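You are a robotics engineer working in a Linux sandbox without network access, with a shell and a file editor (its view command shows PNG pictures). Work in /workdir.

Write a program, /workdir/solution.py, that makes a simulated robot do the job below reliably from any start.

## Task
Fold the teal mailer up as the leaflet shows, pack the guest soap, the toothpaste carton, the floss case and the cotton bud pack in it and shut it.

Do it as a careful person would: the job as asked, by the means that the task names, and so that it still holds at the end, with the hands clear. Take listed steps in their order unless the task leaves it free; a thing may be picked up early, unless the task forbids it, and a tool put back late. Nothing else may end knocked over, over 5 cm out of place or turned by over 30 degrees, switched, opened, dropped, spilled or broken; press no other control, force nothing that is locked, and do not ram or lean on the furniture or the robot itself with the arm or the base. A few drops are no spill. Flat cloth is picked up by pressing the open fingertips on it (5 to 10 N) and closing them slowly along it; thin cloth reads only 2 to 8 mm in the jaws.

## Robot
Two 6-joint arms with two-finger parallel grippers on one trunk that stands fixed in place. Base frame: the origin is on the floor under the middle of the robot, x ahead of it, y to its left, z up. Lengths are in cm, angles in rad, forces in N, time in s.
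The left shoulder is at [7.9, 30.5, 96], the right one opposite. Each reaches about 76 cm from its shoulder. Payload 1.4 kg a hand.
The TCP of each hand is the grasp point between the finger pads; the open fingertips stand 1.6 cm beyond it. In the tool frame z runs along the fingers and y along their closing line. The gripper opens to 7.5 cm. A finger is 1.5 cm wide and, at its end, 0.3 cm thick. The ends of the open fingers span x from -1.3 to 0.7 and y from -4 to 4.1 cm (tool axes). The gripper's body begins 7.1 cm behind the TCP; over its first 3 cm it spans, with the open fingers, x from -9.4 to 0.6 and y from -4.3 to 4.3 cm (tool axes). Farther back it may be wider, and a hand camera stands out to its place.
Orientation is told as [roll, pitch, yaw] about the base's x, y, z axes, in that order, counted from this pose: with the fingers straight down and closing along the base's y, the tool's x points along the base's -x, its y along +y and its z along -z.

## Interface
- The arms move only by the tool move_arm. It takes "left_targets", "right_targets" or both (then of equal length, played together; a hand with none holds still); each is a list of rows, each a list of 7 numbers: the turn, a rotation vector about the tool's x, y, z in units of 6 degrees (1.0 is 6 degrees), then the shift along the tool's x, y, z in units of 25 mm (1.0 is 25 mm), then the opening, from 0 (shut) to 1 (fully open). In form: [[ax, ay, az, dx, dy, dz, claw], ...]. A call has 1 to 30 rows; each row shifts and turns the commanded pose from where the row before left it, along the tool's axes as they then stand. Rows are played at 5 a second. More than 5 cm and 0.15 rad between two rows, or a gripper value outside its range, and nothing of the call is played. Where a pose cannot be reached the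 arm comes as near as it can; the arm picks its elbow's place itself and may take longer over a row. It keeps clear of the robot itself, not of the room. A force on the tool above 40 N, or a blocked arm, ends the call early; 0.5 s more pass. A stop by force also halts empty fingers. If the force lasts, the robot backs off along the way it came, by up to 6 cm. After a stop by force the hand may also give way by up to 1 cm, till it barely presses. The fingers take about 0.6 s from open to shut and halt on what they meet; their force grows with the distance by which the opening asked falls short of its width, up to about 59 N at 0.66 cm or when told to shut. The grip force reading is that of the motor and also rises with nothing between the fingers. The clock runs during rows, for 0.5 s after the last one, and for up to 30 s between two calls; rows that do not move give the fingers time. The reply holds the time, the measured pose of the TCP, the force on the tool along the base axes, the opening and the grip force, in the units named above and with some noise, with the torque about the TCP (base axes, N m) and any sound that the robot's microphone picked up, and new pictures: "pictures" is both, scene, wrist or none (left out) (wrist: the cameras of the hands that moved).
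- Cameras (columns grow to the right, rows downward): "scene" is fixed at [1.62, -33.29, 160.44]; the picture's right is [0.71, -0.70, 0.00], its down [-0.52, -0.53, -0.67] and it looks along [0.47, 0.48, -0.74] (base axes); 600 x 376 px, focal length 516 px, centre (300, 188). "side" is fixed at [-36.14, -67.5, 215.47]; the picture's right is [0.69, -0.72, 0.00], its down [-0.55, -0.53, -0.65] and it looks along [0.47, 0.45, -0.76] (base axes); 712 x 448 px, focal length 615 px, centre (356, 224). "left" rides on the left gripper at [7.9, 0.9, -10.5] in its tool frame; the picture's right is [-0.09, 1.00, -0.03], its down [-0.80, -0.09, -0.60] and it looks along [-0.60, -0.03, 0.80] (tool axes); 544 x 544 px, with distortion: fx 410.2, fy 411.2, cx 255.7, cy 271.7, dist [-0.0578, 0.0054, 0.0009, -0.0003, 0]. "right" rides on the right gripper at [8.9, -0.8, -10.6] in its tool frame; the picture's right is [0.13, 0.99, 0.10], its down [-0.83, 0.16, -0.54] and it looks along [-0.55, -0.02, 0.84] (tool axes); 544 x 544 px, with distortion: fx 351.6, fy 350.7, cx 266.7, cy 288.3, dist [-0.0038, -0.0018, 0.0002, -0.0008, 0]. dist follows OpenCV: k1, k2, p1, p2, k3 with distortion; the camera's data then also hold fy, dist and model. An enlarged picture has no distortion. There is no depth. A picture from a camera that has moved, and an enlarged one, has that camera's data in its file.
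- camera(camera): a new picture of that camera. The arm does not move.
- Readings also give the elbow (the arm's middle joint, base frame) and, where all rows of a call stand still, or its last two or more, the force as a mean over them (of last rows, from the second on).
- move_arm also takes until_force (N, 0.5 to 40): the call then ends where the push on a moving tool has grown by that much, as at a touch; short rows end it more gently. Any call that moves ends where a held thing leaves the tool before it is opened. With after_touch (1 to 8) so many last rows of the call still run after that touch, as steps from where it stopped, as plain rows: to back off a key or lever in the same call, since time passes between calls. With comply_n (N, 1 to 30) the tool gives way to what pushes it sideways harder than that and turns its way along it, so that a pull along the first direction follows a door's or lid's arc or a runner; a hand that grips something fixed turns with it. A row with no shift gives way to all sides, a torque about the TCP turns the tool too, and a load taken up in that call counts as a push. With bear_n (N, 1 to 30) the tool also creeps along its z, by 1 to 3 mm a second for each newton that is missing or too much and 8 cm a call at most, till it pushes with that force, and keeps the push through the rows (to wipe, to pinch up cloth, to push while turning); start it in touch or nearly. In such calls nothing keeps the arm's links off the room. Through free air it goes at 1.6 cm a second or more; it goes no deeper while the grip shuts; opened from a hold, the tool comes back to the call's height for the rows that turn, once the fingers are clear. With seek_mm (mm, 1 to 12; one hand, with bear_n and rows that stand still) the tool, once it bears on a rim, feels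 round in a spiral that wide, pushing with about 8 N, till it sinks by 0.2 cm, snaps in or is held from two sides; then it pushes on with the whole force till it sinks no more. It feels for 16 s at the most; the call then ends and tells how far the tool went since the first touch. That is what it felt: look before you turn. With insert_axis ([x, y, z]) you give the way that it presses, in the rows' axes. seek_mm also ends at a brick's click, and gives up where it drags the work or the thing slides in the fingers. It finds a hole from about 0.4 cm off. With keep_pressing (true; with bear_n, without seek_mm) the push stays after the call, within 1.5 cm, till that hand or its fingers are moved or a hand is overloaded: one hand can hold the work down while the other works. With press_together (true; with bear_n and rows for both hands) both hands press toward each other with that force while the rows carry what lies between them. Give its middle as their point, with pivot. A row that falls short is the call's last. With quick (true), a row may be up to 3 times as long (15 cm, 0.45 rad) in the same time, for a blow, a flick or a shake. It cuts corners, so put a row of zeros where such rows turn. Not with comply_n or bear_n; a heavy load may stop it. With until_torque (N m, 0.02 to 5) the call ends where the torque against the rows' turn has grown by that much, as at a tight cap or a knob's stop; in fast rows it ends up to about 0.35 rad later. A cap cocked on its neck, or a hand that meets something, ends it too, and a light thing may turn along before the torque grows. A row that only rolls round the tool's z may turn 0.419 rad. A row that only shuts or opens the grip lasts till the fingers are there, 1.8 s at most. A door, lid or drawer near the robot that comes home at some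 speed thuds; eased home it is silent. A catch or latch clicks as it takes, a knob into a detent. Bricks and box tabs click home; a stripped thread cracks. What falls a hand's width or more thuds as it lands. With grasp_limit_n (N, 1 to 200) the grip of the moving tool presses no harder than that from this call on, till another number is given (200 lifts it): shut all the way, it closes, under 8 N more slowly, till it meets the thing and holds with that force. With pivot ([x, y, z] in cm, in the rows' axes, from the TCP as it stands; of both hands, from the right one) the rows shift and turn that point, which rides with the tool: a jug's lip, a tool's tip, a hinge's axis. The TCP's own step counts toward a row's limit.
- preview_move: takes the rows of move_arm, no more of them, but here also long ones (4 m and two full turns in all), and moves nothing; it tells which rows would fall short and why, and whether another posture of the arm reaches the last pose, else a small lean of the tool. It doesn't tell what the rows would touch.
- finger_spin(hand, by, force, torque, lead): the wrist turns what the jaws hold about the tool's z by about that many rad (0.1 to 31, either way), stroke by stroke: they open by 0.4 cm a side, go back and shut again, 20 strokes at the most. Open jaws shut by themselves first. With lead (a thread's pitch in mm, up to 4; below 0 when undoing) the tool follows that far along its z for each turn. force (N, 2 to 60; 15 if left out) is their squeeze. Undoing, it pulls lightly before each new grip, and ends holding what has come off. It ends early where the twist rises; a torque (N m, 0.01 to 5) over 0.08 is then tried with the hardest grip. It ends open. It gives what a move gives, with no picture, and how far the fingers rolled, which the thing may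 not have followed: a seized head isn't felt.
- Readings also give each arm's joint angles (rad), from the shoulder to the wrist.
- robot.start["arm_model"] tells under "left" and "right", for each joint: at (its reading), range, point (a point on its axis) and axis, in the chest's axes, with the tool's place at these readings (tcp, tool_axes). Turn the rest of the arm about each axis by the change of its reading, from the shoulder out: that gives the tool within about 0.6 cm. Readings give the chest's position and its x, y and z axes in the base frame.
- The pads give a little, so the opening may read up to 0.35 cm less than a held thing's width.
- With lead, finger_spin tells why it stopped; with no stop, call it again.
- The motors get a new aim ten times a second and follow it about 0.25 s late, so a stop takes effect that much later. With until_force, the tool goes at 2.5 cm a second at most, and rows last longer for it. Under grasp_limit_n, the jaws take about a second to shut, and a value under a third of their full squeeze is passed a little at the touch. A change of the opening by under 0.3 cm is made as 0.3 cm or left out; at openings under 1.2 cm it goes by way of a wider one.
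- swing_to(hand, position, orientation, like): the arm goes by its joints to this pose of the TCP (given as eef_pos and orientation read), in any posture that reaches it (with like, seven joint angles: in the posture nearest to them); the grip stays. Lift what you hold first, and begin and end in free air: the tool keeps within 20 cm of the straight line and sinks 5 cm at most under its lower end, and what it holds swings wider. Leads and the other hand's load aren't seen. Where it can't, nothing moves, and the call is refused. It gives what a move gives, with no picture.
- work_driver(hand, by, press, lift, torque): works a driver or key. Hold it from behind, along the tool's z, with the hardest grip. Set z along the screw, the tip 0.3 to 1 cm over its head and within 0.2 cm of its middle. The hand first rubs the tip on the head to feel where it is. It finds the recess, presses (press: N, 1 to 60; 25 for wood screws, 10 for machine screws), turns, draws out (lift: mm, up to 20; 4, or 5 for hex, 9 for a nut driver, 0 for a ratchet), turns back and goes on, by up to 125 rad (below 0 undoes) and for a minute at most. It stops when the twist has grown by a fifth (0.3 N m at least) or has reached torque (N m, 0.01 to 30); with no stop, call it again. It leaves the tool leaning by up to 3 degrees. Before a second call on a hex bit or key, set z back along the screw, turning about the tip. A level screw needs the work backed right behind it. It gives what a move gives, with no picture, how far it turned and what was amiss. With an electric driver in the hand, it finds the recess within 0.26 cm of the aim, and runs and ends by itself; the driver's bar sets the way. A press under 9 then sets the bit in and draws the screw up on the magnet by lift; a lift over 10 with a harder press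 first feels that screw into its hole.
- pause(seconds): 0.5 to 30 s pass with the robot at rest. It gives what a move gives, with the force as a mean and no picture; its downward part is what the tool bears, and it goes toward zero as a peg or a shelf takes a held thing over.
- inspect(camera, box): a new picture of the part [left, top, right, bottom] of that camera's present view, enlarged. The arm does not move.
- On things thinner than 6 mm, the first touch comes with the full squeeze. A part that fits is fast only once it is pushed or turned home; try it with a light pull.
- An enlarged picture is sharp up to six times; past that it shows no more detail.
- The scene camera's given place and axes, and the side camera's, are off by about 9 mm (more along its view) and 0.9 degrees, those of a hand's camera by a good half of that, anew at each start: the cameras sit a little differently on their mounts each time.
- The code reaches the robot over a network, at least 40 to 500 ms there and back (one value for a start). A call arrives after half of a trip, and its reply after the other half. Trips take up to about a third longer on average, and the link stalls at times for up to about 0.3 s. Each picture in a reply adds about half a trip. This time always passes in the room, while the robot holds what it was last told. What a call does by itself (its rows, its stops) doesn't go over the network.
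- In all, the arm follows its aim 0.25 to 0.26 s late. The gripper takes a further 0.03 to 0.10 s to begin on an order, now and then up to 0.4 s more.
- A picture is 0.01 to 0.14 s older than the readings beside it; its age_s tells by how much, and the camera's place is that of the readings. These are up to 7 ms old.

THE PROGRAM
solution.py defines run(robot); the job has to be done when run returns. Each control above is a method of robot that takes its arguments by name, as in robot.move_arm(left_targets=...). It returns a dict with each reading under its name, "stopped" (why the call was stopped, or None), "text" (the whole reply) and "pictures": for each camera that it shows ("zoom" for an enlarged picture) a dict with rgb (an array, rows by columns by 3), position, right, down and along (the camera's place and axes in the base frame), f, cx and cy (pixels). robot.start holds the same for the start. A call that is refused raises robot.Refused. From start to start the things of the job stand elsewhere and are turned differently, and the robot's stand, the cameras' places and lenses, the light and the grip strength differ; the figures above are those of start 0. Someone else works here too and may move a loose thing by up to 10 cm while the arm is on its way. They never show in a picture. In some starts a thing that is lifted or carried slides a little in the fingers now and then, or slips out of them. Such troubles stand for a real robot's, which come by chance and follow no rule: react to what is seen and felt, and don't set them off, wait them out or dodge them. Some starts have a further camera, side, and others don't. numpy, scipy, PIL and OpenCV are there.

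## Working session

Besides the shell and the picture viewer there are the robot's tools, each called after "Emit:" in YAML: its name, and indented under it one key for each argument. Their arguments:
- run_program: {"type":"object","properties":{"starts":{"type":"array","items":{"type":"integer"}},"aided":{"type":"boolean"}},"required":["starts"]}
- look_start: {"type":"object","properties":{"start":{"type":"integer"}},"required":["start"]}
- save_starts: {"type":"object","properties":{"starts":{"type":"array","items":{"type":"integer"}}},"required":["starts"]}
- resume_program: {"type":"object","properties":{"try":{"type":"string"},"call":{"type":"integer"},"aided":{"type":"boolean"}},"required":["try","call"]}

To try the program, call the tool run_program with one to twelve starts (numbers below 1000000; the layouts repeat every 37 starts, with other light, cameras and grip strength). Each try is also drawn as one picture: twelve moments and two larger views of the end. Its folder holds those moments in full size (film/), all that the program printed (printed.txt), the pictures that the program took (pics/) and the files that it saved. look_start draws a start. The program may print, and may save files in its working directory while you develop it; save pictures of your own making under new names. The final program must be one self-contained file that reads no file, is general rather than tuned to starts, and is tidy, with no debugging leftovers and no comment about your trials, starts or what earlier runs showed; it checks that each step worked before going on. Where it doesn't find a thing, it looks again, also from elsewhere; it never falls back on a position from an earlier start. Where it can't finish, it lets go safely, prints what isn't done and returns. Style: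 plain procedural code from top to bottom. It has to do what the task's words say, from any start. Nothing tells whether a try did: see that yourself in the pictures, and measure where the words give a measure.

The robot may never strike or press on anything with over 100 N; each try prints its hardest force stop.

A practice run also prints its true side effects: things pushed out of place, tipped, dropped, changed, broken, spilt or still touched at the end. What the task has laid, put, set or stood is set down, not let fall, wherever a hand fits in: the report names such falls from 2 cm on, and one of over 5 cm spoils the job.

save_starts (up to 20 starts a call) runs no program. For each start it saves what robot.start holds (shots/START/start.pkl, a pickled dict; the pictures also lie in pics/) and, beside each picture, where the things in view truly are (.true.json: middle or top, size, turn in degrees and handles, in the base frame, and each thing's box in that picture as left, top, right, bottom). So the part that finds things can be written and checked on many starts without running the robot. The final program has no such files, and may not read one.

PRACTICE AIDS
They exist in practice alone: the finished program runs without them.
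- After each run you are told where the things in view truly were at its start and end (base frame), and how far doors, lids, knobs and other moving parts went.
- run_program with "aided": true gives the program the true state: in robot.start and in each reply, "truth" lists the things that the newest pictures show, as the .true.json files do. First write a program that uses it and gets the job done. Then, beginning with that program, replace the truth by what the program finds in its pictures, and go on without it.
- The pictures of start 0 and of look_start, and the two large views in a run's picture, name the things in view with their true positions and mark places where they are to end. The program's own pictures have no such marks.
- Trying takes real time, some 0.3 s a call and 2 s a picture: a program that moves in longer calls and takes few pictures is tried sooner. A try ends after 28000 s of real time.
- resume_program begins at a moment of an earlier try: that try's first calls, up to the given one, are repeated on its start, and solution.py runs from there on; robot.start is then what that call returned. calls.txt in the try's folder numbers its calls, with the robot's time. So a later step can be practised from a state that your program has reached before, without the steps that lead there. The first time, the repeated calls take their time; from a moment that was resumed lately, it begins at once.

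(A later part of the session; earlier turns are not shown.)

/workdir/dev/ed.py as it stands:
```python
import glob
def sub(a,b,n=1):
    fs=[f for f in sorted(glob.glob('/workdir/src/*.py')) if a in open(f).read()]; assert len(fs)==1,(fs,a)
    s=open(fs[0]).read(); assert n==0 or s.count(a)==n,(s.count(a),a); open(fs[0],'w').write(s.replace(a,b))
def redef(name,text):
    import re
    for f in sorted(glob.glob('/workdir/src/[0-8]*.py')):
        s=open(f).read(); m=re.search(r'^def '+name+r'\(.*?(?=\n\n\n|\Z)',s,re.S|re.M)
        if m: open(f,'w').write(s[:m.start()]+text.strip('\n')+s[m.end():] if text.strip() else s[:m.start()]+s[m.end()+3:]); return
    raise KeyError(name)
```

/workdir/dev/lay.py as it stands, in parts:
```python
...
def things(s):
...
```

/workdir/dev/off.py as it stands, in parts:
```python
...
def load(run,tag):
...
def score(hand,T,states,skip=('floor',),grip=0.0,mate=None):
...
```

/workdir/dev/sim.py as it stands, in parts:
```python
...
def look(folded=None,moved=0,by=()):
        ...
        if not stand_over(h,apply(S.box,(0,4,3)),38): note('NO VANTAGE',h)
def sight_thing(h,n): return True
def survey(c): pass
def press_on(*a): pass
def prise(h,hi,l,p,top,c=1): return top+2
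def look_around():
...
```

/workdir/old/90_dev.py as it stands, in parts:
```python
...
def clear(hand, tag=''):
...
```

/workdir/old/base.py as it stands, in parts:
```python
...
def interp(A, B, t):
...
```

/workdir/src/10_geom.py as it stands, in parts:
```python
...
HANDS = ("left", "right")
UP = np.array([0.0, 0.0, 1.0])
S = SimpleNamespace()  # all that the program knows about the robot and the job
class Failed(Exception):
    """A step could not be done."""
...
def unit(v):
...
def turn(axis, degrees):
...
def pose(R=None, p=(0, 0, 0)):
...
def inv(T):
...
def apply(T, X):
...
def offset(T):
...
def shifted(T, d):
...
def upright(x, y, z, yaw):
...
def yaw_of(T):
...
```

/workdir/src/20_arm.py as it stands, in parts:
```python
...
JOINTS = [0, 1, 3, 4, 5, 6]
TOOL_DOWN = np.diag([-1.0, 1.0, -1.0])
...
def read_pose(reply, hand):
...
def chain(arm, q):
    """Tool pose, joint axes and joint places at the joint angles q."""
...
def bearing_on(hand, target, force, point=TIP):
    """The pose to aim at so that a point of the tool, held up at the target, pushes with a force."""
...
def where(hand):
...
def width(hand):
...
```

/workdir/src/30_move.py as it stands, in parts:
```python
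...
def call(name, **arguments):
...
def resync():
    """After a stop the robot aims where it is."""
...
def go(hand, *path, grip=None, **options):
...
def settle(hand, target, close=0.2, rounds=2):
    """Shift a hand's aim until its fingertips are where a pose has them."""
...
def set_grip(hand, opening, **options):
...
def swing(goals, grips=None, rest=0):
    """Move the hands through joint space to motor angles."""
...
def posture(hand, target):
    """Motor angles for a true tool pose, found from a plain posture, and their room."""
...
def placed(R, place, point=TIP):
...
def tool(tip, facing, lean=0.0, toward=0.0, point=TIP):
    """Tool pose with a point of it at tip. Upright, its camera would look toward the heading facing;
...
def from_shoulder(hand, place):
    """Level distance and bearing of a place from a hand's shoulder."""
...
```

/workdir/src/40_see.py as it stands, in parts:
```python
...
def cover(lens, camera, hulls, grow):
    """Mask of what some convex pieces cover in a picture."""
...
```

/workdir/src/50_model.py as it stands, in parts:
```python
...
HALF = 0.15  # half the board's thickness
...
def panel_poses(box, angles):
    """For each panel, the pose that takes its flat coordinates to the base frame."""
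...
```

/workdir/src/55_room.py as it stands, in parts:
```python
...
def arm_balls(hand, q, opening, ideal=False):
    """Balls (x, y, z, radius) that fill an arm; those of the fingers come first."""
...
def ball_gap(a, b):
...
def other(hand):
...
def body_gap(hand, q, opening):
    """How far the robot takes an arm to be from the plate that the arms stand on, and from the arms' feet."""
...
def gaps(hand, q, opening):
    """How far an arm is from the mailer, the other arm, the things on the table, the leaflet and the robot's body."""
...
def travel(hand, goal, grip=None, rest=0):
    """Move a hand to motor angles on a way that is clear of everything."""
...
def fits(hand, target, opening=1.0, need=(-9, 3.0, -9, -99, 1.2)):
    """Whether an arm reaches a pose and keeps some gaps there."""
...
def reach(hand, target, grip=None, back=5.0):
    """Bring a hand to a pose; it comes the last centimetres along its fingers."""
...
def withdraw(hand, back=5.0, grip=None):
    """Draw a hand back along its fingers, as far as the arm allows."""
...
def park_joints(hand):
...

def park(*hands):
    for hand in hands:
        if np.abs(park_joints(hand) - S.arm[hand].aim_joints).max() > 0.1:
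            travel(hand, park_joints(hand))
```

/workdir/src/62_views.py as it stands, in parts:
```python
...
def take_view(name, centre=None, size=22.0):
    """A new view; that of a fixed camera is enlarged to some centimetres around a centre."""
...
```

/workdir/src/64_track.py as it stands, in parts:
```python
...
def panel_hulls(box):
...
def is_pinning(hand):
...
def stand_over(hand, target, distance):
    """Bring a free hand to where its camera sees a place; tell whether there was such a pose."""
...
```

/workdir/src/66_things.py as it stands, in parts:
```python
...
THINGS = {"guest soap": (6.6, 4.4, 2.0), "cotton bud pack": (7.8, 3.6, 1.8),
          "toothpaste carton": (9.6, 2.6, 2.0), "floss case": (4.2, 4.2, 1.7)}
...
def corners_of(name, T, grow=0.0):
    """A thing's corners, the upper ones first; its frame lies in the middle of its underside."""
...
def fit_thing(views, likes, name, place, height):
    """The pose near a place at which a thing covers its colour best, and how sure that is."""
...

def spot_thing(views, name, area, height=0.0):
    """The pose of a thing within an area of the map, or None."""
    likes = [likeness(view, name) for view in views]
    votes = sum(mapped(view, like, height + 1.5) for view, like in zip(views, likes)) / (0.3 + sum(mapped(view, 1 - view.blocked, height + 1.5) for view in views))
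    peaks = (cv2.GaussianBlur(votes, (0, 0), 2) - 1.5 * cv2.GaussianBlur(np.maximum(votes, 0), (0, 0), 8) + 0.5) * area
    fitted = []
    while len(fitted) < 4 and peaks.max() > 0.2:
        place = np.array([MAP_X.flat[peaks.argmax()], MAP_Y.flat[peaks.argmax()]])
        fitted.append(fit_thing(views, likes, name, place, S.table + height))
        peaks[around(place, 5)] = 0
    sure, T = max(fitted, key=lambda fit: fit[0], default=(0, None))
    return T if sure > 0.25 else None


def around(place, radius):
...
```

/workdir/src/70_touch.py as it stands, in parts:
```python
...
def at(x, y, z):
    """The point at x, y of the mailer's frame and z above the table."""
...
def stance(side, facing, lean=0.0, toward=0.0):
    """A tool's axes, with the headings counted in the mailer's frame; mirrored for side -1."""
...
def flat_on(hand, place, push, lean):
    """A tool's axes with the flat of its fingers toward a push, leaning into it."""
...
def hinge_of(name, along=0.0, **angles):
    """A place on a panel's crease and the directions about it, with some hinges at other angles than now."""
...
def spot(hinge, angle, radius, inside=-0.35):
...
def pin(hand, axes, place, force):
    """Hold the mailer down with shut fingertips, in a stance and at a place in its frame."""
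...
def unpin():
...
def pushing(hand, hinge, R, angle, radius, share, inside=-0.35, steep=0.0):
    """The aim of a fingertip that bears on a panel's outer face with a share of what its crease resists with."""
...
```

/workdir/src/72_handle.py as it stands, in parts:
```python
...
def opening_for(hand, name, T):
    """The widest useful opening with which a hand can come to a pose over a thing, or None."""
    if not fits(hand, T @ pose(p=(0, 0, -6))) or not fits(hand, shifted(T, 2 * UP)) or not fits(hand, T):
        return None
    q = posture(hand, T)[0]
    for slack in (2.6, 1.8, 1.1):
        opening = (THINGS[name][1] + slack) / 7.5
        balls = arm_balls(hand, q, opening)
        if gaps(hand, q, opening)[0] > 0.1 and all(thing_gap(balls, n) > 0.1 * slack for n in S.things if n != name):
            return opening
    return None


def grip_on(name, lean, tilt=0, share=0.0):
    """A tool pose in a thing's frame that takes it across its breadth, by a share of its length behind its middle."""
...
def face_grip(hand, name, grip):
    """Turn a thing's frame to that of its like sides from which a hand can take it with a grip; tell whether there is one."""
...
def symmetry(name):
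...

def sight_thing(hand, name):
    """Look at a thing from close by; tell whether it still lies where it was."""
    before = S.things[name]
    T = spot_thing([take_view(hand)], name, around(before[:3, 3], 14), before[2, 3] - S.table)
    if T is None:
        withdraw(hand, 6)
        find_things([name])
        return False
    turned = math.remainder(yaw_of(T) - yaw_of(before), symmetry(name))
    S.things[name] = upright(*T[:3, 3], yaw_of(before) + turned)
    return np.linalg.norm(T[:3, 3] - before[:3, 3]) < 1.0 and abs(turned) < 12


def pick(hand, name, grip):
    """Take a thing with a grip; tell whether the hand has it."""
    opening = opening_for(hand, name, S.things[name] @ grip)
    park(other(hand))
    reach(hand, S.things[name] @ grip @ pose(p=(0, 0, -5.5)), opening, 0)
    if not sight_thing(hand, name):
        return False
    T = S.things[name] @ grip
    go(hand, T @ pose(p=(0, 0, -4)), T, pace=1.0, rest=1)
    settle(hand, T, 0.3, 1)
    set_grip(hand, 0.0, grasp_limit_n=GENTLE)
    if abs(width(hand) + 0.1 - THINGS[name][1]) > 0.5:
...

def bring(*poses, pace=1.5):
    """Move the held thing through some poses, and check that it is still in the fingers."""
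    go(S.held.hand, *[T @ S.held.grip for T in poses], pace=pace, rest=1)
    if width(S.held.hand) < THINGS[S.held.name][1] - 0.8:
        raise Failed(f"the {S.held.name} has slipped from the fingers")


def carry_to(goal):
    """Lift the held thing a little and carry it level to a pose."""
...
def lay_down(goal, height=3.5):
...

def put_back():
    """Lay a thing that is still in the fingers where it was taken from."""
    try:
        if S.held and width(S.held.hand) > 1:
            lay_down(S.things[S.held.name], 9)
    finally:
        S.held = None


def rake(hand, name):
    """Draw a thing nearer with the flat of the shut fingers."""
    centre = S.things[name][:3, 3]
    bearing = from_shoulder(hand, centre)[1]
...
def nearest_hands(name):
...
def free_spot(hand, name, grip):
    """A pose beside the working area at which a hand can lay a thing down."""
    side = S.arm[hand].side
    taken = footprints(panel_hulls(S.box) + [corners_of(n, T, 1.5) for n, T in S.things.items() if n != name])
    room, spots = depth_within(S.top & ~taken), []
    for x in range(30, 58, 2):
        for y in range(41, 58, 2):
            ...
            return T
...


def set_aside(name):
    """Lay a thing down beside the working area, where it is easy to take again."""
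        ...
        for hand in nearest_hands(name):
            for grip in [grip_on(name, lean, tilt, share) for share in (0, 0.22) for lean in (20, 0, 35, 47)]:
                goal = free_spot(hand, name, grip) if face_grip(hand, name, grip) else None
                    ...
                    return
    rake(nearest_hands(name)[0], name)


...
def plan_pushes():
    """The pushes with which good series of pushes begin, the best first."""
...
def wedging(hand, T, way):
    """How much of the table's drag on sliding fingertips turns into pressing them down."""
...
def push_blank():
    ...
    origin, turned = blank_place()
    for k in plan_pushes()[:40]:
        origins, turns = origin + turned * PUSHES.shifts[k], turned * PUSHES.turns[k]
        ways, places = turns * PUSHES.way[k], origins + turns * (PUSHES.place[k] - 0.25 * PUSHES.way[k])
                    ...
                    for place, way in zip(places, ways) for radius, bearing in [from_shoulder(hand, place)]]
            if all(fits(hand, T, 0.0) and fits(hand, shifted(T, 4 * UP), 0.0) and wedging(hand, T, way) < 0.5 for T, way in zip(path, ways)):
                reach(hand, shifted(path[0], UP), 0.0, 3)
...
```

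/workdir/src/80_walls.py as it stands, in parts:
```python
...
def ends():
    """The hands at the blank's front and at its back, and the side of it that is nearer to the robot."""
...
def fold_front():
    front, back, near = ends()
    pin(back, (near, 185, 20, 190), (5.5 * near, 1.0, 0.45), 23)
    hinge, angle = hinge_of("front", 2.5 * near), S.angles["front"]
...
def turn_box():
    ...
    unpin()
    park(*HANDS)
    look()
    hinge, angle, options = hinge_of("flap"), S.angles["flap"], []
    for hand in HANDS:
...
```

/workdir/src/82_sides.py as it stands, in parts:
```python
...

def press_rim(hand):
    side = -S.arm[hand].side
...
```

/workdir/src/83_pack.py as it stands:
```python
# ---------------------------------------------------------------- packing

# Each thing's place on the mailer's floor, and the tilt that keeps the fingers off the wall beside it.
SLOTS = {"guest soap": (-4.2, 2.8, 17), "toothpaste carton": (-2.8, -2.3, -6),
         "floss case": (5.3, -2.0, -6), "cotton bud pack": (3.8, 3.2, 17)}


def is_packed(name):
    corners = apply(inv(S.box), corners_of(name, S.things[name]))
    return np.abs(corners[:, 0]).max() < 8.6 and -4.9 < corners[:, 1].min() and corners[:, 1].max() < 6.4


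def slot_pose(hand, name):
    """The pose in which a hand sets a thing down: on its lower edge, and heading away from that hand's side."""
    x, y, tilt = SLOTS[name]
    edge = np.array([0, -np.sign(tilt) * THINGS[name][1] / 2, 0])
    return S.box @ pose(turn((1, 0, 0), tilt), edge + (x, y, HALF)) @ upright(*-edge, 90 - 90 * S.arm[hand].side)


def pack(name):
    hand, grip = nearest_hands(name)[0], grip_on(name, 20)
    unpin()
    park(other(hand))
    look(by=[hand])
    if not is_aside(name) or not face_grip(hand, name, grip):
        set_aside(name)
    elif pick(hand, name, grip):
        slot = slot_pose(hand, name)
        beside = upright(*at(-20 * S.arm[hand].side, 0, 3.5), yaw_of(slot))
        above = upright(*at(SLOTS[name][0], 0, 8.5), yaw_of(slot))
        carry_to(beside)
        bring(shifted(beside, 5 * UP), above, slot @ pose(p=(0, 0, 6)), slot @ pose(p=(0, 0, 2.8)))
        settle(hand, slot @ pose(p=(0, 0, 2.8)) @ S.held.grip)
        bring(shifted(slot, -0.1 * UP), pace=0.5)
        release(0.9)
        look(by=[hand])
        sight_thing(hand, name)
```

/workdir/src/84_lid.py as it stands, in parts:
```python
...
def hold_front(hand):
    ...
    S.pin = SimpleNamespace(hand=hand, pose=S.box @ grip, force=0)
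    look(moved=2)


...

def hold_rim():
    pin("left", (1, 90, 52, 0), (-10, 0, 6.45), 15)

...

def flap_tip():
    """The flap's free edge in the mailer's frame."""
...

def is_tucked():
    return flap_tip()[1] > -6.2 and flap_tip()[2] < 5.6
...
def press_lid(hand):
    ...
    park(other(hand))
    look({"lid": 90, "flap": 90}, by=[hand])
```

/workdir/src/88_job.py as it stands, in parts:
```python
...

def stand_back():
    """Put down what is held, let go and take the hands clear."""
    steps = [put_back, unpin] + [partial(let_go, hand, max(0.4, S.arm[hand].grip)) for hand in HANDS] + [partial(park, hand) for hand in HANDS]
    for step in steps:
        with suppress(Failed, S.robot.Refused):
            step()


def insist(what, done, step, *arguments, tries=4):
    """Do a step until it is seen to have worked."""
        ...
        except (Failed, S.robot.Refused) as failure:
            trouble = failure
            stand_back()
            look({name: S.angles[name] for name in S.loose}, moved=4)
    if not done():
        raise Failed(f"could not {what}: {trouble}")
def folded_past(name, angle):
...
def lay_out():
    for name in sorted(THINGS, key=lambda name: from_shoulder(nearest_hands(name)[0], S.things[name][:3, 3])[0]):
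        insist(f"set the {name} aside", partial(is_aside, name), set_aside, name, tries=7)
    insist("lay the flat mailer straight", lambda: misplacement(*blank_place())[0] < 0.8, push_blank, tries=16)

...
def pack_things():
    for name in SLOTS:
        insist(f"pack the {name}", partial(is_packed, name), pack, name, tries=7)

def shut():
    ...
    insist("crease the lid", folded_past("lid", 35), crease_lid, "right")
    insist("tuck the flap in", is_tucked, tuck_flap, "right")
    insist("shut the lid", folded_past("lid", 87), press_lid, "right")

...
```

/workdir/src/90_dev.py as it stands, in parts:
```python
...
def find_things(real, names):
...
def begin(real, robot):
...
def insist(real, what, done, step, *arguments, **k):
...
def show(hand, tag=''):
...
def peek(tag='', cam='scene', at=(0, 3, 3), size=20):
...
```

View /workdir/runs/074_start7/film.png

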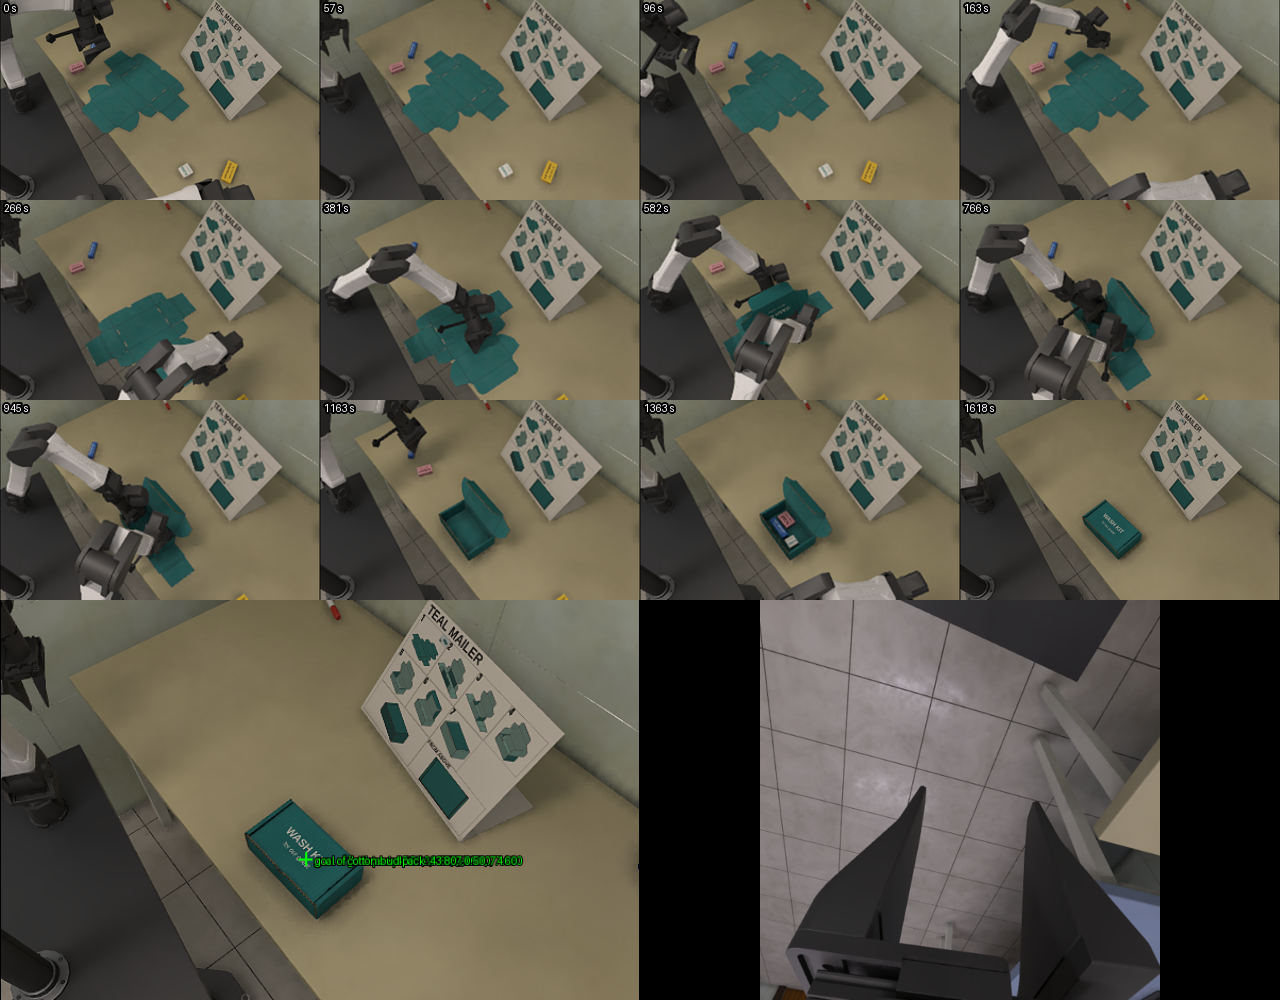

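```bash
cd /workdir && python3 - <<'E'
exec(open('dev/ed.py').read())
redef('flap_tip',''); redef('is_tucked','')
sub('insist("tuck the flap in", is_tucked, tuck_flap, "right")','insist("tuck the flap in", folded_past("lid", 68), tuck_flap, "right")  # with its flap out, the lid springs far open')
sub('insist("shut the lid", folded_past("lid", 87), press_lid, "right")','insist("shut the lid", lambda: "lid" in S.latched, press_lid, "right")')
sub('''    look({"lid": 90, "flap": 90}, by=[hand])
''','''    look({"lid": 90, "flap": 90}, by=[hand])
    if S.angles["lid"] > 87:
        S.latched.add("lid")
''')
redef('hold_rim','')
sub('    hold_rim()\n','    hold_rim(other(hand))\n',3)
sub('''def press_rim(hand):''','''def hold_rim(hand):
    side = S.arm[hand].side
    pin(hand, (side, 90, 52, 0), (-10 * side, 0, 6.45), 15)


def press_rim(hand):''')
# pushes
sub('''    for k in plan_pushes()[:40]:
''','''    plans = plan_pushes()
    for k, limit in [(k, 0.25) for k in plans[:40]] + [(k, 0.45) for k in plans]:
''')
sub('wedging(hand, T, way) < 0.5 for','wedging(hand, T, way) < limit for')
# things
sub('''        if gaps(hand, q, opening)[0] > 0.1 and all(''','''        if (not S.latched or gaps(hand, q, opening)[0] > 0.1) and all(''')
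redef('sight_thing','''
def sight_thing(hand, name):
    """Look at a thing from close by; tell whether it still lies where it was."""
    before, view = S.things[name], take_view(hand)
    line = [view.camera[:3, 3], before[:3, 3] + UP]
    walls = [hull for hull, T in zip(panel_hulls(S.box), panel_poses(S.box, S.angles).values()) if apply(inv(T), line)[:, 2].prod() < 0]
    view.blocked[cover(view.lens, view.camera, walls, 2)] = 1
    T = spot_thing([view], name, around(before[:3, 3], 14))
    if T is None:
        withdraw(hand, 6)
        find_things([name])
        return False
    turned = math.remainder(yaw_of(T) - yaw_of(before), symmetry(name))
    S.things[name] = upright(*T[:3, 3], yaw_of(before) + turned)
    return np.linalg.norm(T[:3, 3] - before[:3, 3]) < 1.0 and abs(turned) < 12


def find_again(name):
    hand = nearest_hands(name)[0]
    park(other(hand))
    set_grip(hand, 1.0, grasp_limit_n=200)
    stand_over(hand, S.things[name][:3, 3], 32)
    sight_thing(hand, name)
''')
sub('def spot_thing(views, name, area, height=0.0):','def spot_thing(views, name, area):')
sub('height + 1.5','1.5',2)
sub('fit_thing(views, likes, name, place, S.table + height)','fit_thing(views, likes, name, place, S.table)')
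redef('release','''
def note_release():
    T = where(S.held.hand) @ inv(S.held.grip)
    S.things[S.held.name], S.held = upright(*T[:2, 3], S.table, yaw_of(T)), None


def release(slack):
    hand, name = S.held.hand, S.held.name
    note_release()
    set_grip(hand, (THINGS[name][1] + slack) / 7.5)
    withdraw(hand, 7)
''')
sub('''def bring(*poses''','''def still_held():
    return width(S.held.hand) > THINGS[S.held.name][1] - 0.8


def bring(*poses''')
sub('if width(S.held.hand) < THINGS[S.held.name][1] - 0.8:','if not still_held():')
redef('put_back','''
def put_back():
    """Lay a thing that is still in the fingers where it was taken from."""
    try:
        if S.held:
            set_grip(S.held.hand, 0.0)
            if still_held():
                lay_down(S.things[S.held.name], 9 if S.latched else 3.5)
    finally:
        if S.held:
            note_release()
''')
redef('rake','''
def drag(hand, name, shift):
    """Slide a thing that cannot be gripped, by pressing the shut fingertips on it."""
    top = S.things[name][:3, 3] + THINGS[name][2] * UP + 0.5 * unit(shift)
    radius, bearing = from_shoulder(hand, top)
    for facing in (0, 90, -90):
        path = [tool(place, bearing + facing, np.interp(radius, (40, 68), (0, 50)), bearing) for place in (top, top + shift)]
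        if all(fits(hand, T, 0.0, (0, 3, -9, -99, 1.2)) for T in path):
            reach(hand, shifted(path[0], 2 * UP), 0.0, 3)
            go(hand, *[bearing_on(hand, T, force - 3.5 * UP) for T, force in zip(path, (0, 2 * unit(shift)))], pace=0.6, rest=1)
            withdraw(hand, 7)
            unpin()
            S.things[name] = shifted(S.things[name], shift)
            find_again(name)
            return
    raise Failed(f"the {name} is out of reach")
''')
sub('''    rake(nearest_hands(name)[0], name)
''','''    hand = nearest_hands(name)[0]
    park(other(hand))
    drag(hand, name, 7 * unit((44, 33 * S.arm[hand].side, S.table) - S.things[name][:3, 3]))
''')
sub('for lean in (20, 0, 35, 47)]','for lean in (20, 0, 35, 47, -20)]')
sub('for x in range(30, 58, 2):','for x in range(32, 58, 2):')
sub('''            trouble = failure
            stand_back()
            look({name: S.angles[name] for name in S.loose}, moved=4)
''','''            trouble, held = failure, S.held
            stand_back()
            look({name: S.angles[name] for name in S.loose}, moved=4)
            if held:
                find_again(held.name)
''')
sub('''    insist("lay the flat mailer straight"''','''    look(moved=2)
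    insist("lay the flat mailer straight"''')
sub('partial(is_packed, name), pack, name, tries=7','partial(is_packed, name), pack, name, tries=12')
sub('partial(is_aside, name), set_aside, name, tries=7','partial(is_aside, name), set_aside, name, tries=9')
open('src/83_pack.py','w').write('''# ---------------------------------------------------------------- packing

SLOTS = {"guest soap": (-4.2, 2.8), "toothpaste carton": (-2.8, -2.3), "floss case": (5.3, -2.0), "cotton bud pack": (3.8, 3.2)}
CLEAR_FLOOR = np.array([(-8.6, -4.9), (8.6, 6.4)])  # what the lid's wings and flap leave free


def overhang(name, T):
    """How far a thing at a pose reaches out of the clear floor, along the mailer's x and y."""
    corners = apply(inv(S.box), corners_of(name, T))[:, :2]
    return np.minimum(corners.min(0) - CLEAR_FLOOR[0], 0) + np.maximum(corners.max(0) - CLEAR_FLOOR[1], 0)


def is_packed(name):
    return not overhang(name, S.things[name]).any()


def is_inside(name):
    return (np.abs(apply(inv(S.box), S.things[name][:3, 3])[:2]) < (10, 6)).all()


def free_slot(name):
    """Where in the mailer a thing is to lie: in its slot, else on free floor, else on the other things."""
    half = np.array(THINGS[name][:2]) / 2
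    others = [apply(inv(S.box), corners_of(n, T))[:, :2] for n, T in S.things.items() if n != name and is_inside(n)]

    def overlap(place):
        return sum(np.maximum(0, np.minimum(c.max(0), place + half + (0.1, 0.6)) - np.maximum(c.min(0), place - half - (0.1, 0.6))).prod() for c in others)

    places = [np.array((x, y)) for x in np.linspace(half[0] - 7.9, 7.9 - half[0], 15) for y in np.linspace(half[1] - 4.2, 5 - half[1], 9)]
    places = sorted([np.array(SLOTS[name])] + places, key=lambda place: np.linalg.norm(place - SLOTS[name]))
    return next(((*place, HALF) for place in places if not overlap(place)), (*max(places, key=overlap), HALF + 2))


def slot_pose(hand, name):
    """The pose in which a hand sets a thing down: heading away from that hand's side,
    and tilted on its lower edge so that the fingers stay off the wall beside it."""
    place, half = free_slot(name), THINGS[name][1] / 2
    tilt = np.interp(place[1] + half, (2, 5), (0, 17)) + np.interp(place[1] - half, (-3.6, -2), (-6, 0))
    edge = np.array([0, -np.sign(tilt) * half, 0])
    return S.box @ pose(turn((1, 0, 0), tilt), edge + place) @ upright(*-edge, 90 - 90 * S.arm[hand].side)


def put_in(hand, name):
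    slot = slot_pose(hand, name)
    beside = upright(*at(-20 * S.arm[hand].side, 0, 3.5), yaw_of(slot))
    above = upright(*at((inv(S.box) @ slot)[0, 3], 0, 8.5), yaw_of(slot))
    carry_to(beside)
    bring(shifted(beside, 5 * UP), above, slot @ pose(p=(0, 0, 6)), slot @ pose(p=(0, 0, 2.8)), pace=2.0)
    settle(hand, slot @ pose(p=(0, 0, 2.8)) @ S.held.grip)
    bring(shifted(slot, -0.1 * UP), pace=0.5)
    release(0.9)
    look(by=[hand])
    sight_thing(hand, name)


def pack(name):
    hand, grip = nearest_hands(name)[0], grip_on(name, 20)
    unpin()
    park(other(hand))
    look(by=[hand])
    if is_inside(name):
        shift = S.box[:3, :2] @ -overhang(name, S.things[name])
        hold_rim(other(hand))
        drag(hand, name, shift + unit(shift))
    elif abs(S.things[name][1, 3] - S.box[1, 3]) < 19 or not face_grip(hand, name, grip):
        set_aside(name)
    elif pick(hand, name, grip):
        put_in(hand, name)


''')
s=open('dev/sim.py').read().replace("def survey(c): pass","def survey(c): pass\ndef peek(*a): pass\ndef show(*a): pass"); open('dev/sim.py','w').write(s)
E
./mk.py && (python3 dev/sim.py 0 1 2 3 4 5 6 7 8 9 > /tmp/a.txt 2>&1 & python3 dev/sim.py 10 11 12 13 14 15 16 17 18 19 > /tmp/b.txt 2>&1; wait; cat /tmp/a.txt /tmp/b.txt | grep -v "^$" | grep -v "The mailer is" | cut -c1-170)
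```

```text
--- start 0 [40.7, 19.9, 73.9] -97.0
calls 536 pics 0 real 10 retries ['turn the mailer']
   pushes 3 10s
TIGHT right [-1.58 28.71 -1.65 24.39 -0.73] ['unpin', 'withdraw', 'go']
TIGHT right [-1.58 28.71 -1.65 24.39 -0.73] ['unpin', 'withdraw', 'go']
TIGHT right [-1.58  0.78 -1.65 24.39 -0.73] ['unpin', 'withdraw', 'go']
--- start 1 [41.0, 2.6, 73.8] 106.0
calls 541 pics 0 real 20 retries ['turn the mailer']
   pushes 3 10s
TIGHT right [-1.5  27.88 -1.95 24.42 -0.72] ['unpin', 'withdraw', 'go']
TIGHT right [-1.5  27.88 -1.95 24.42 -0.72] ['unpin', 'withdraw', 'go']
TIGHT right [-1.5   1.7  -1.95 24.42 -0.72] ['unpin', 'withdraw', 'go']
--- start 2 [44.3, 0.1, 73.8] -86.0
calls 557 pics 0 real 37 retries ['turn the mailer', 'turn the mailer']
   pushes 3 16s
TIGHT left [-1.65 28.97 -1.56 24.5  -0.8 ] ['unpin', 'withdraw', 'go']
TIGHT left [-1.65 28.97 -1.56 24.5  -0.8 ] ['unpin', 'withdraw', 'go']
TIGHT left [-1.65  1.03 -1.56 24.5  -0.8 ] ['unpin', 'withdraw', 'go']
  FAILED 186 Failed('there is no clear way for the left arm') ['turn_box:1838', 'park:650', 'travel:609']
TIGHT left [-1.65  1.03 -1.56 24.5  -0.81] ['stand_back', 'let_go', 'go']
TIGHT left [-1.65  1.03 -1.8  24.5  -0.81] ['insist', 'stand_back', 'let_go']
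--- start 3 [39.7, -1.1, 73.2] -119.0
calls 550 pics 0 real 47 retries ['turn the mailer']
   pushes 3 11s
TIGHT right [-1.61 29.57 -1.47 24.24 -0.8 ] ['unpin', 'withdraw', 'go']
TIGHT right [-1.61 29.57 -1.47 24.24 -0.8 ] ['unpin', 'withdraw', 'go']
TIGHT right [-1.61  1.06 -1.47 24.24 -0.8 ] ['unpin', 'withdraw', 'go']
--- start 4 [42.2, 13.3, 75.0] -91.0
calls 555 pics 0 real 58 retries ['turn the mailer']
   pushes 3 11s
--- start 5 [47.9, 13.7, 73.8] -173.0
calls 537 pics 0 real 68 retries ['turn the mailer']
   pushes 2 10s
--- start 6 [44.5, 4.7, 73.3] -155.0
calls 545 pics 0 real 77 retries ['turn the mailer']
   pushes 2 10s
--- start 7 [53.6, 22.6, 74.5] 102.0
calls 534 pics 0 real 87 retries ['turn the mailer']
   pushes 3 10s
--- start 8 [49.4, 14.0, 74.4] 142.0
calls 526 pics 0 real 97 retries ['turn the mailer']
   pushes 2 9s
--- start 9 [53.1, 9.4, 73.9] 48.0
calls 552 pics 0 real 112 retries ['turn the mailer', 'turn the mailer']
   pushes 3 15s
  FAILED 181 Failed('there is no clear way for the left arm') ['turn_box:1838', 'park:650', 'travel:609']
TIGHT left [-0.32 -2.36  3.89 23.91  4.87] ['let_go', 'withdraw', 'go']
TIGHT right [11.21 -2.36 22.79 20.61 11.84] ['stand_back', 'let_go', 'go']
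TIGHT right [10.67 -2.47 22.59 20.61 11.84] ['insist', 'stand_back', 'let_go']
--- start 10 [46.2, 5.8, 75.0] -115.0
calls 553 pics 0 real 11 retries ['set the guest soap aside', 'turn the mailer']
   pushes 2 11s
--- start 11 [40.8, 15.2, 74.6] -96.0
calls 543 pics 0 real 23 retries ['turn the mailer']
   pushes 4 12s
TIGHT right [-1.61  0.96 -1.83 23.99  0.07] ['unpin', 'withdraw', 'go']
--- start 12 [43.4, -0.2, 73.6] -156.0
calls 546 pics 0 real 32 retries ['turn the mailer']
   pushes 2 10s
--- start 13 [38.6, -5.8, 73.5] -102.0
calls 543 pics 0 real 42 retries ['turn the mailer']
   pushes 3 10s
TIGHT right [-1.64 29.07 -1.67 24.15 -0.61] ['unpin', 'withdraw', 'go']
TIGHT right [-1.64 29.07 -1.67 24.15 -0.61] ['unpin', 'withdraw', 'go']
TIGHT right [-1.64  1.04 -1.67 24.15 -0.61] ['unpin', 'withdraw', 'go']
--- start 14 [45.2, -3.1, 74.3] -47.0
calls 550 pics 0 real 56 retries ['turn the mailer', 'turn the mailer']
   pushes 2 14s
  FAILED 179 Failed('there is no clear way for the left arm') ['turn_box:1838', 'park:650', 'travel:609']
TIGHT left [-0.35 -2.81  3.5  24.67  4.7 ] ['let_go', 'withdraw', 'go']
TIGHT right [10.72 -2.8  22.25 21.61 11.59] ['stand_back', 'let_go', 'go']
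TIGHT right [10.12 -2.4  22.05 21.61 11.59] ['insist', 'stand_back', 'let_go']
TIGHT right [14.43  0.72 27.82 22.89 11.55] ['let_go', 'withdraw', 'go']
--- start 15 [43.2, 2.8, 73.5] -106.0
calls 547 pics 0 real 67 retries ['turn the mailer']
   pushes 4 11s
--- start 16 [40.8, 7.9, 73.8] -107.0
calls 545 pics 0 real 77 retries ['turn the mailer']
   pushes 3 10s
TIGHT right [-1.62 29.46 -1.62 23.89 -0.33] ['unpin', 'withdraw', 'go']
TIGHT right [-1.62 29.46 -1.62 23.89 -0.33] ['unpin', 'withdraw', 'go']
TIGHT right [-1.62  0.88 -1.62 23.89 -0.33] ['unpin', 'withdraw', 'go']
--- start 17 [40.9, 0.4, 75.1] -95.0
calls 559 pics 0 real 89 retries ['turn the mailer']
   pushes 4 12s
--- start 18 [43.5, 0.5, 74.0] 145.0
calls 537 pics 0 real 99 retries ['turn the mailer']
   pushes 2 9s
--- start 19 [38.4, 15.6, 73.4] -96.0
calls 546 pics 0 real 109 retries ['turn the mailer']
   pushes 3 10s
```

```bash
cd /workdir && python3 - <<'E'
exec(open('dev/ed.py').read())
redef('park','''
def park(*hands):
    """Take the hands out of the way; one that holds the mailer down goes last."""
    for hand in sorted(hands, key=is_pinning):
        if is_pinning(hand):
            unpin()
        if np.abs(park_joints(hand) - S.arm[hand].aim_joints).max() > 0.1:
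            travel(hand, park_joints(hand))
''')
sub('''    unpin()
    park(*HANDS)
''','''    park(*HANDS)
''')
redef('stand_back','''
def stand_back():
    """Put down what is held, let go and take the hands clear."""
    free = [hand for hand in HANDS if not is_pinning(hand)]
    steps = [partial(let_go, hand, max(0.4, S.arm[hand].grip)) for hand in free] + [partial(park, hand) for hand in (*free, *HANDS, *HANDS)]
    for step in [put_back] + steps:
        with suppress(Failed, S.robot.Refused):
            step()
''')
E
cat > /tmp/t.py <<'E'
exec(open('/workdir/dev/off.py').read())
load('073_start7','fold the front wall#1')
print(S.box[:3,3],yaw_of(S.box))
res=[]
for yaw,y in ((180,7),):
  S.box=upright(40.3,y,S.box[2,3],yaw); front,back,near=ends()
  hinge=hinge_of('front',2.5*near); R=flat_on(front,spot(hinge,0,4),-hinge.flat,48)
  S.arm[front].aim_joints=posture(front,placed(R,spot(hinge,90,4.7)))[0]
  mate=[arm_balls(front,posture(front,pushing(front,hinge,R,a,4.7,sh,steep=st))[0],0,ideal=True) for a,sh,st in ((100,1.1,0),(136,1.1,0),(149,0,0),(149,3,.25),(140,5,.25),(149,5,.25))]
  states=[S.angles|{'front':a} for a in (10,90,120,135,150)]
  def ev(ax,pl):
    T=placed(stance(near,*ax),at(pl[0]*near,pl[1],0.45)); g,room,w=score(back,T,states)
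    if room<0.15: return None
    S.arm[back].aim_joints=posture(back,T)[0]; A=bearing_on(back,T,-23*UP); q=posture(back,A)[0]
    b=arm_balls(back,q,0,ideal=True); b0=arm_balls(back,posture(back,T)[0],0,ideal=True)
    return g,w,body_gap(back,q,0),min(min(ball_gap(b,m),ball_gap(b0,m)) for m in mate)
  print(ev((185,20,190),(5.5,1.0)))
  for f in (165,175,185,195,205):
   for l in (10,15,20,25):
    for t in (170,190,210,230):
     for pl in ((3.5,1),(4.5,1),(5.5,1),(4.5,1.8),(3.5,1.8),(2,1.4)):
        r=ev((f,l,t),pl)
        if r: res.append((round(min(r[0]*1.5,r[2]-0.5,r[3]-2.5),2),(f,l,t),pl,np.round([r[0],r[2],r[3]],1),r[1]))
res.sort(key=lambda r:-r[0])
for r in res[:10]: print(r)
E
python3 /tmp/t.py
```

```text
[41.61  5.26 74.27] -179.85088582525296
(np.float64(0.7278471212561567), 'front', np.float64(0.40665082859267443), np.float64(1.1741211996171703))
(np.float64(0.12), (175, 10, 210), (4.5, 1.8), array([0.1, 4.4, 2.7]), 'flap')
(np.float64(0.12), (175, 10, 210), (3.5, 1.8), array([0.1, 5.4, 2.7]), 'flap')
(np.float64(0.09), (175, 15, 210), (5.5, 1), array([0.1, 1.9, 2.6]), 'flap')
(np.float64(0.07), (175, 20, 190), (4.5, 1.8), array([0.5, 1.1, 2.6]), 'lid')
(np.float64(0.06), (185, 15, 210), (2, 1.4), array([0.4, 5.3, 2.6]), 'flap')
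(np.float64(0.02), (185, 25, 190), (3.5, 1.8), array([0.4, 0.7, 2.5]), 'lid')
(np.float64(0.0), (165, 20, 190), (4.5, 1), array([0.3, 1.2, 2.5]), 'lid')
(np.float64(-0.0), (175, 10, 230), (5.5, 1), array([0.1, 4. , 2.5]), 'flap')
(np.float64(0.0), (175, 25, 190), (3.5, 1.8), array([0.3, 0.5, 2.9]), 'lid')
(np.float64(-0.0), (185, 15, 210), (4.5, 1.8), array([-0. ,  3. ,  2.9]), 'flap')
```

```bash
cd /workdir && grep -h '!!' runs/07*/log.txt | cut -c1-330 | sort | uniq | grep -v "left the tool" | head; grep -h "pressed" runs/07*/log.txt | tr '\n' ';'; sed -i 's/^  for f in (165.*/  for f in (165,175,185):/; s/for l in (10,15,20,25)/for l in (12,16,20)/; s/for t in (170,190,210,230)/for t in (190,200,210,220)/; s/for pl in .*/for pl in ((3.5,1.8),(4.5,1.8),(4.5,2.5),(3.5,2.5)):/; s/min(r\[0\]\*1.5,/min(r[0]*1.5+1,/' /tmp/t.py; python3 /tmp/t.py
```

```text
  !! 128 None ["row 9 (row 9: the arm would meet the robot's body; short by 1.0 cm and 0.105 rad)"]
  !! 343 stopped in row 8 (left hand): the arm was blocked (hand on something outside); the commanded pose is now the measured one []
  !! 368 None ['row 5 (row 5: the arm would meet the other arm; short by 0.4 cm and 0.017 rad)']
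  !! 369 None ['row 1 (row 1: the arm would meet the other arm; short by 2.8 cm and 0.07 rad)']
  !! 372 None ['row 1 (row 1: the arm would meet the other arm; short by 1.2 cm and 0.0 rad)']
  !! 382 None ["row 26 (row 26: the arm would meet the robot's body; short by 1.4 cm and 0.035 rad)"]
  !! 397 None ["row 9 (row 9: the arm would meet the robot's body; short by 0.8 cm and 0.017 rad)"]
  !! 403 None ["row 1 (row 1: the arm would meet the robot's body; short by 1.2 cm and 0.0 rad)"]
  !! 414 None ['row 2 (row 2: joint 4 at its end (1 is at the shoulder); short by 0.4 cm and 0.0 rad)']
  !! 546 None ["row 3 (row 3: the arm would meet the robot's body; short by 0.6 cm and 0.0 rad)"]
   pressed to 133 r 3.9;   pressed to 154 r 5.3;   pressed to 149 r 4.5;   pressed to 136 r 3.6;   pressed to 156 r 5.1;   pressed to 148 r 4.4;   pressed to 136 r 3.9;   pressed to 151 r 5.4;   pressed to 134 r 4.4;   pressed to 133 r 3.9;   pressed to 152 r 5.7;   pressed to 149 r 4.4;[41.61  5.26 74.27] -179.85088582525296
(np.float64(0.7278471212561567), 'front', np.float64(0.40665082859267443), np.float64(1.1741211996171703))
(np.float64(0.71), (175, 20, 190), (3.5, 2.5), array([-0.1,  2. ,  3.2]), 'lid')
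(np.float64(0.57), (175, 20, 190), (4.5, 2.5), array([-0.1,  1.1,  3.3]), 'lid')
(np.float64(0.55), (175, 12, 210), (4.5, 1.8), array([-0.2,  3.8,  3.1]), 'flap')
(np.float64(0.53), (185, 12, 210), (4.5, 2.5), array([-0.3,  3.9,  3.1]), 'lid')
(np.float64(0.52), (175, 16, 200), (4.5, 1.8), array([-0.1,  2.3,  3. ]), 'flap')
(np.float64(0.51), (185, 16, 200), (3.5, 2.5), array([-0.2,  3.4,  3. ]), 'lid')
(np.float64(0.5), (175, 12, 200), (4.5, 2.5), array([-0.3,  3.6,  3.2]), 'flap')
(np.float64(0.5), (175, 12, 200), (3.5, 2.5), array([-0.3,  4.6,  3.2]), 'flap')
(np.float64(0.48), (185, 12, 210), (3.5, 2.5), array([-0.3,  4.8,  3. ]), 'lid')
(np.float64(0.47), (185, 16, 210), (4.5, 1.8), array([-0.2,  2.6,  3. ]), 'flap')
```

```bash
cd /workdir && cat > /tmp/t2.py <<'E'
exec(open('/workdir/dev/off.py').read())
for run,rng in (('073_start13',range(364,392)),('073_start12',range(544,556))):
  L=pickle.load(open(f'/workdir/runs/{run}/log.pkl','rb')); load(run,'fold the front')
  for e in L:
    if e['n'] in rng and e['name']=='move_arm':
        r=e['last']; print(e['n'],e['by'][-34:],[np.round(read_pose(r,h)[:3,3]-chain(S.arm[h],e['aim'][h])[0][:3,3],1).tolist() for h in HANDS],[(k,str(r[k])[:50]) for k in r if 'reach' in k])
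        if e['n'] in(368,): print(r['text'][:400])
E
python3 /tmp/t2.py
```

```text
365 lift_edge>prise>prise>reach>travel [[-0.0, -0.1, 0.1], [4.5, 5.9, 6.1]] []
366 ont>lift_edge>prise>prise>reach>go [[0.3, -0.3, 0.1], [4.5, 6.0, 6.1]] []
367 old_front>lift_edge>prise>prise>go [[-0.2, 1.2, 0.5], [4.5, 5.9, 6.1]] []
368 p>fold_front>lift_edge>prise>prise [[-1.8, 6.3, -1.6], [3.8, 1.0, 5.4]] [('left hand out of reach, approached as far as the arm can', 'row 5 (row 5: the arm would meet the other arm; sh')]
time_s: 856.6
left_eef_pos: [35.97, 15.2, 75.43]
left_orientation: [-0.201, 0.016, 0.087]
left_ft_force: [1.7, 7.8, 3.8]
left_moment: [0.24, 0.04, -0.04]
left_gripper_width: 4.58
left_gripper_force: 3.9
left_joint angles: [0.312, 0.648, 0.0, 1.958, 0.469, 1.381, 0.408]
left_elbow: [23.1, 24.5, 117.0]
left hand out of reach, approached as far as the arm can: row 5 (row 5: the arm would meet the oth
369 fold_up>stand_back>unpin>go [[0.0, -0.0, -0.0], [-0.0, 0.0, -1.5]] [('right hand out of reach, approached as far as the arm can', 'row 1 (row 1: the arm would meet the other arm; sh')]
370 fold_up>stand_back>let_go>go [[0.0, -0.0, 0.0], [0.0, -0.0, -0.0]] []
371 fold_up>stand_back>let_go>set_grip [[0.0, -0.0, 0.0], [0.0, -0.0, -0.0]] []
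372 d_up>stand_back>let_go>withdraw>go [[0.1, -1.3, -5.9], [0.0, -0.0, -0.0]] [('left hand out of reach, approached as far as the arm can', 'row 1 (row 1: the arm would meet the other arm; sh')]
373 fold_up>stand_back>let_go>go [[0.0, -0.0, -0.0], [0.0, 0.0, -0.0]] []
374 fold_up>stand_back>let_go>set_grip [[0.0, -0.1, -0.0], [-0.2, 1.0, 0.1]] []
375 d_up>stand_back>let_go>withdraw>go [[0.0, -0.1, -0.0], [-2.0, -2.0, -5.4]] []
376 fold_up>stand_back>park>travel [[1.2, -1.0, -5.6], [-2.5, -2.4, -5.5]] []
377 fold_up>stand_back>park>travel [[1.2, -1.0, -5.6], [0.7, -0.0, -3.6]] []
378 fold_up>stand_back>park>travel [[1.2, -1.0, -5.6], [-0.0, -1.0, 3.6]] []
381 old_up>fold_front>pin>reach>travel [[1.2, -1.0, -5.6], [1.0, 0.1, -4.3]] []
382 old_up>fold_front>pin>reach>travel [[1.2, -1.0, -5.6], [-2.5, -2.1, -4.4]] [('right hand out of reach, approached as far as the arm can', "row 26 (row 26: the arm would meet the robot's bod")]
383 fold_up>stand_back>let_go>go [[-0.0, -0.0, 0.0], [-0.0, -0.0, -0.0]] []
384 fold_up>stand_back>let_go>set_grip [[-0.0, -0.0, 0.0], [-0.0, -0.0, -0.0]] []
385 d_up>stand_back>let_go>withdraw>go [[-0.0, -0.2, -0.2], [-0.0, -0.0, -0.0]] []
386 fold_up>stand_back>let_go>go [[-0.1, -0.2, -0.2], [0.0, 0.0, -0.0]] []
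387 fold_up>stand_back>let_go>set_grip [[-0.1, -0.2, -0.2], [-0.1, -0.1, -0.1]] []
388 d_up>stand_back>let_go>withdraw>go [[-0.1, -0.2, -0.2], [-0.4, -0.4, -0.6]] []
389 fold_up>stand_back>park>travel [[-0.2, -0.1, 0.0], [-0.3, -0.3, -0.5]] []
390 fold_up>stand_back>park>travel [[-0.2, -0.1, 0.0], [0.1, -0.0, 0.2]] []
391 fold_up>stand_back>park>travel [[-0.2, -0.1, 0.0], [-0.2, 0.0, 0.4]] []
544 pack_things>pack>pick>reach>travel [[0.1, 0.0, 0.4], [0.1, 0.1, -0.2]] []
546 pack_things>pack>pick>go [[0.1, 0.0, 0.4], [-0.8, 0.8, 3.4]] [('right hand out of reach, approached as far as the arm can', "row 3 (row 3: the arm would meet the robot's body;")]
547 pack_things>stand_back>let_go>go [[-0.1, 0.0, -0.0], [0.0, -0.0, -0.0]] []
548 _things>stand_back>let_go>set_grip [[-0.2, 0.0, -0.0], [0.0, -0.0, -0.0]] []
549 ings>stand_back>let_go>withdraw>go [[-0.0, -0.1, -0.3], [0.0, -0.0, -0.0]] []
550 pack_things>stand_back>let_go>go [[-0.1, -0.1, -0.3], [0.0, -0.0, 0.0]] []
551 _things>stand_back>let_go>set_grip [[-0.1, -0.1, -0.3], [0.0, -0.0, 0.0]] []
552 ings>stand_back>let_go>withdraw>go [[-0.1, -0.1, -0.3], [-0.2, -0.1, -0.3]] []
553 pack_things>stand_back>park>travel [[-0.1, -0.0, 0.1], [-0.2, -0.0, -0.3]] []
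554 pack_things>stand_back>park>travel [[-0.1, -0.0, 0.1], [-0.1, 0.0, -0.1]] []
```

```bash
cd /workdir && python3 - <<'E'
exec(open('dev/ed.py').read())
sub('pin(back, (near, 185, 20, 190), (5.5 * near, 1.0, 0.45), 23)','pin(back, (near, 175, 20, 190), (4 * near, 1.7, 0.45), 23)')
E
cat > dev/t.py <<'E'
def run(robot):
    begin(robot); h='left'; arm=S.arm[h]
    def lag(tag):
        d=offset(inv(arm.aim)@read_pose(S.reply,h)); return f'{tag} {d[:3].round(2)} {np.degrees(d[3:]).round(1)}'
    A=posture(h,tool((42,0,85),-30,20,0))[0]; B=park_joints(h)
    def cycle(tag):
        swing({h:A},rest=2); a=lag('A'); swing({h:B},rest=2); print(tag,a,lag('B'))
    cycle('0'); cycle('1')
    r=robot.preview_move(left_targets=[[0,0,0,0,0,0,1]]); print({k:v for k,v in r.items() if k not in('pictures','truth')})
    r=robot.preview_move(left_targets=[[0,0,0,-40,0,0,1]]); print(r['text'][:500])
    for k in range(2):
        robot.move_arm(left_targets=[[0.5,0.5,0,0.5,0,-0.5,1]],pictures='none')
        T=chain(arm,B)[0]; q=np.zeros(7); q[JOINTS]=B
        r=call('swing_to',hand=h,position=T[:3,3].tolist(),orientation=Rotation.from_matrix(T[:3,:3]@TOOL_DOWN).as_euler('xyz').tolist(),like=q.tolist())
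        print(lag('swing'),[k for k in r if 'left' not in k and 'right' not in k], r['time_s'])
        cycle('after swing')
    resync(); cycle('after resync')
E
./mk.py -x t.py
```

```text
(no output)
```

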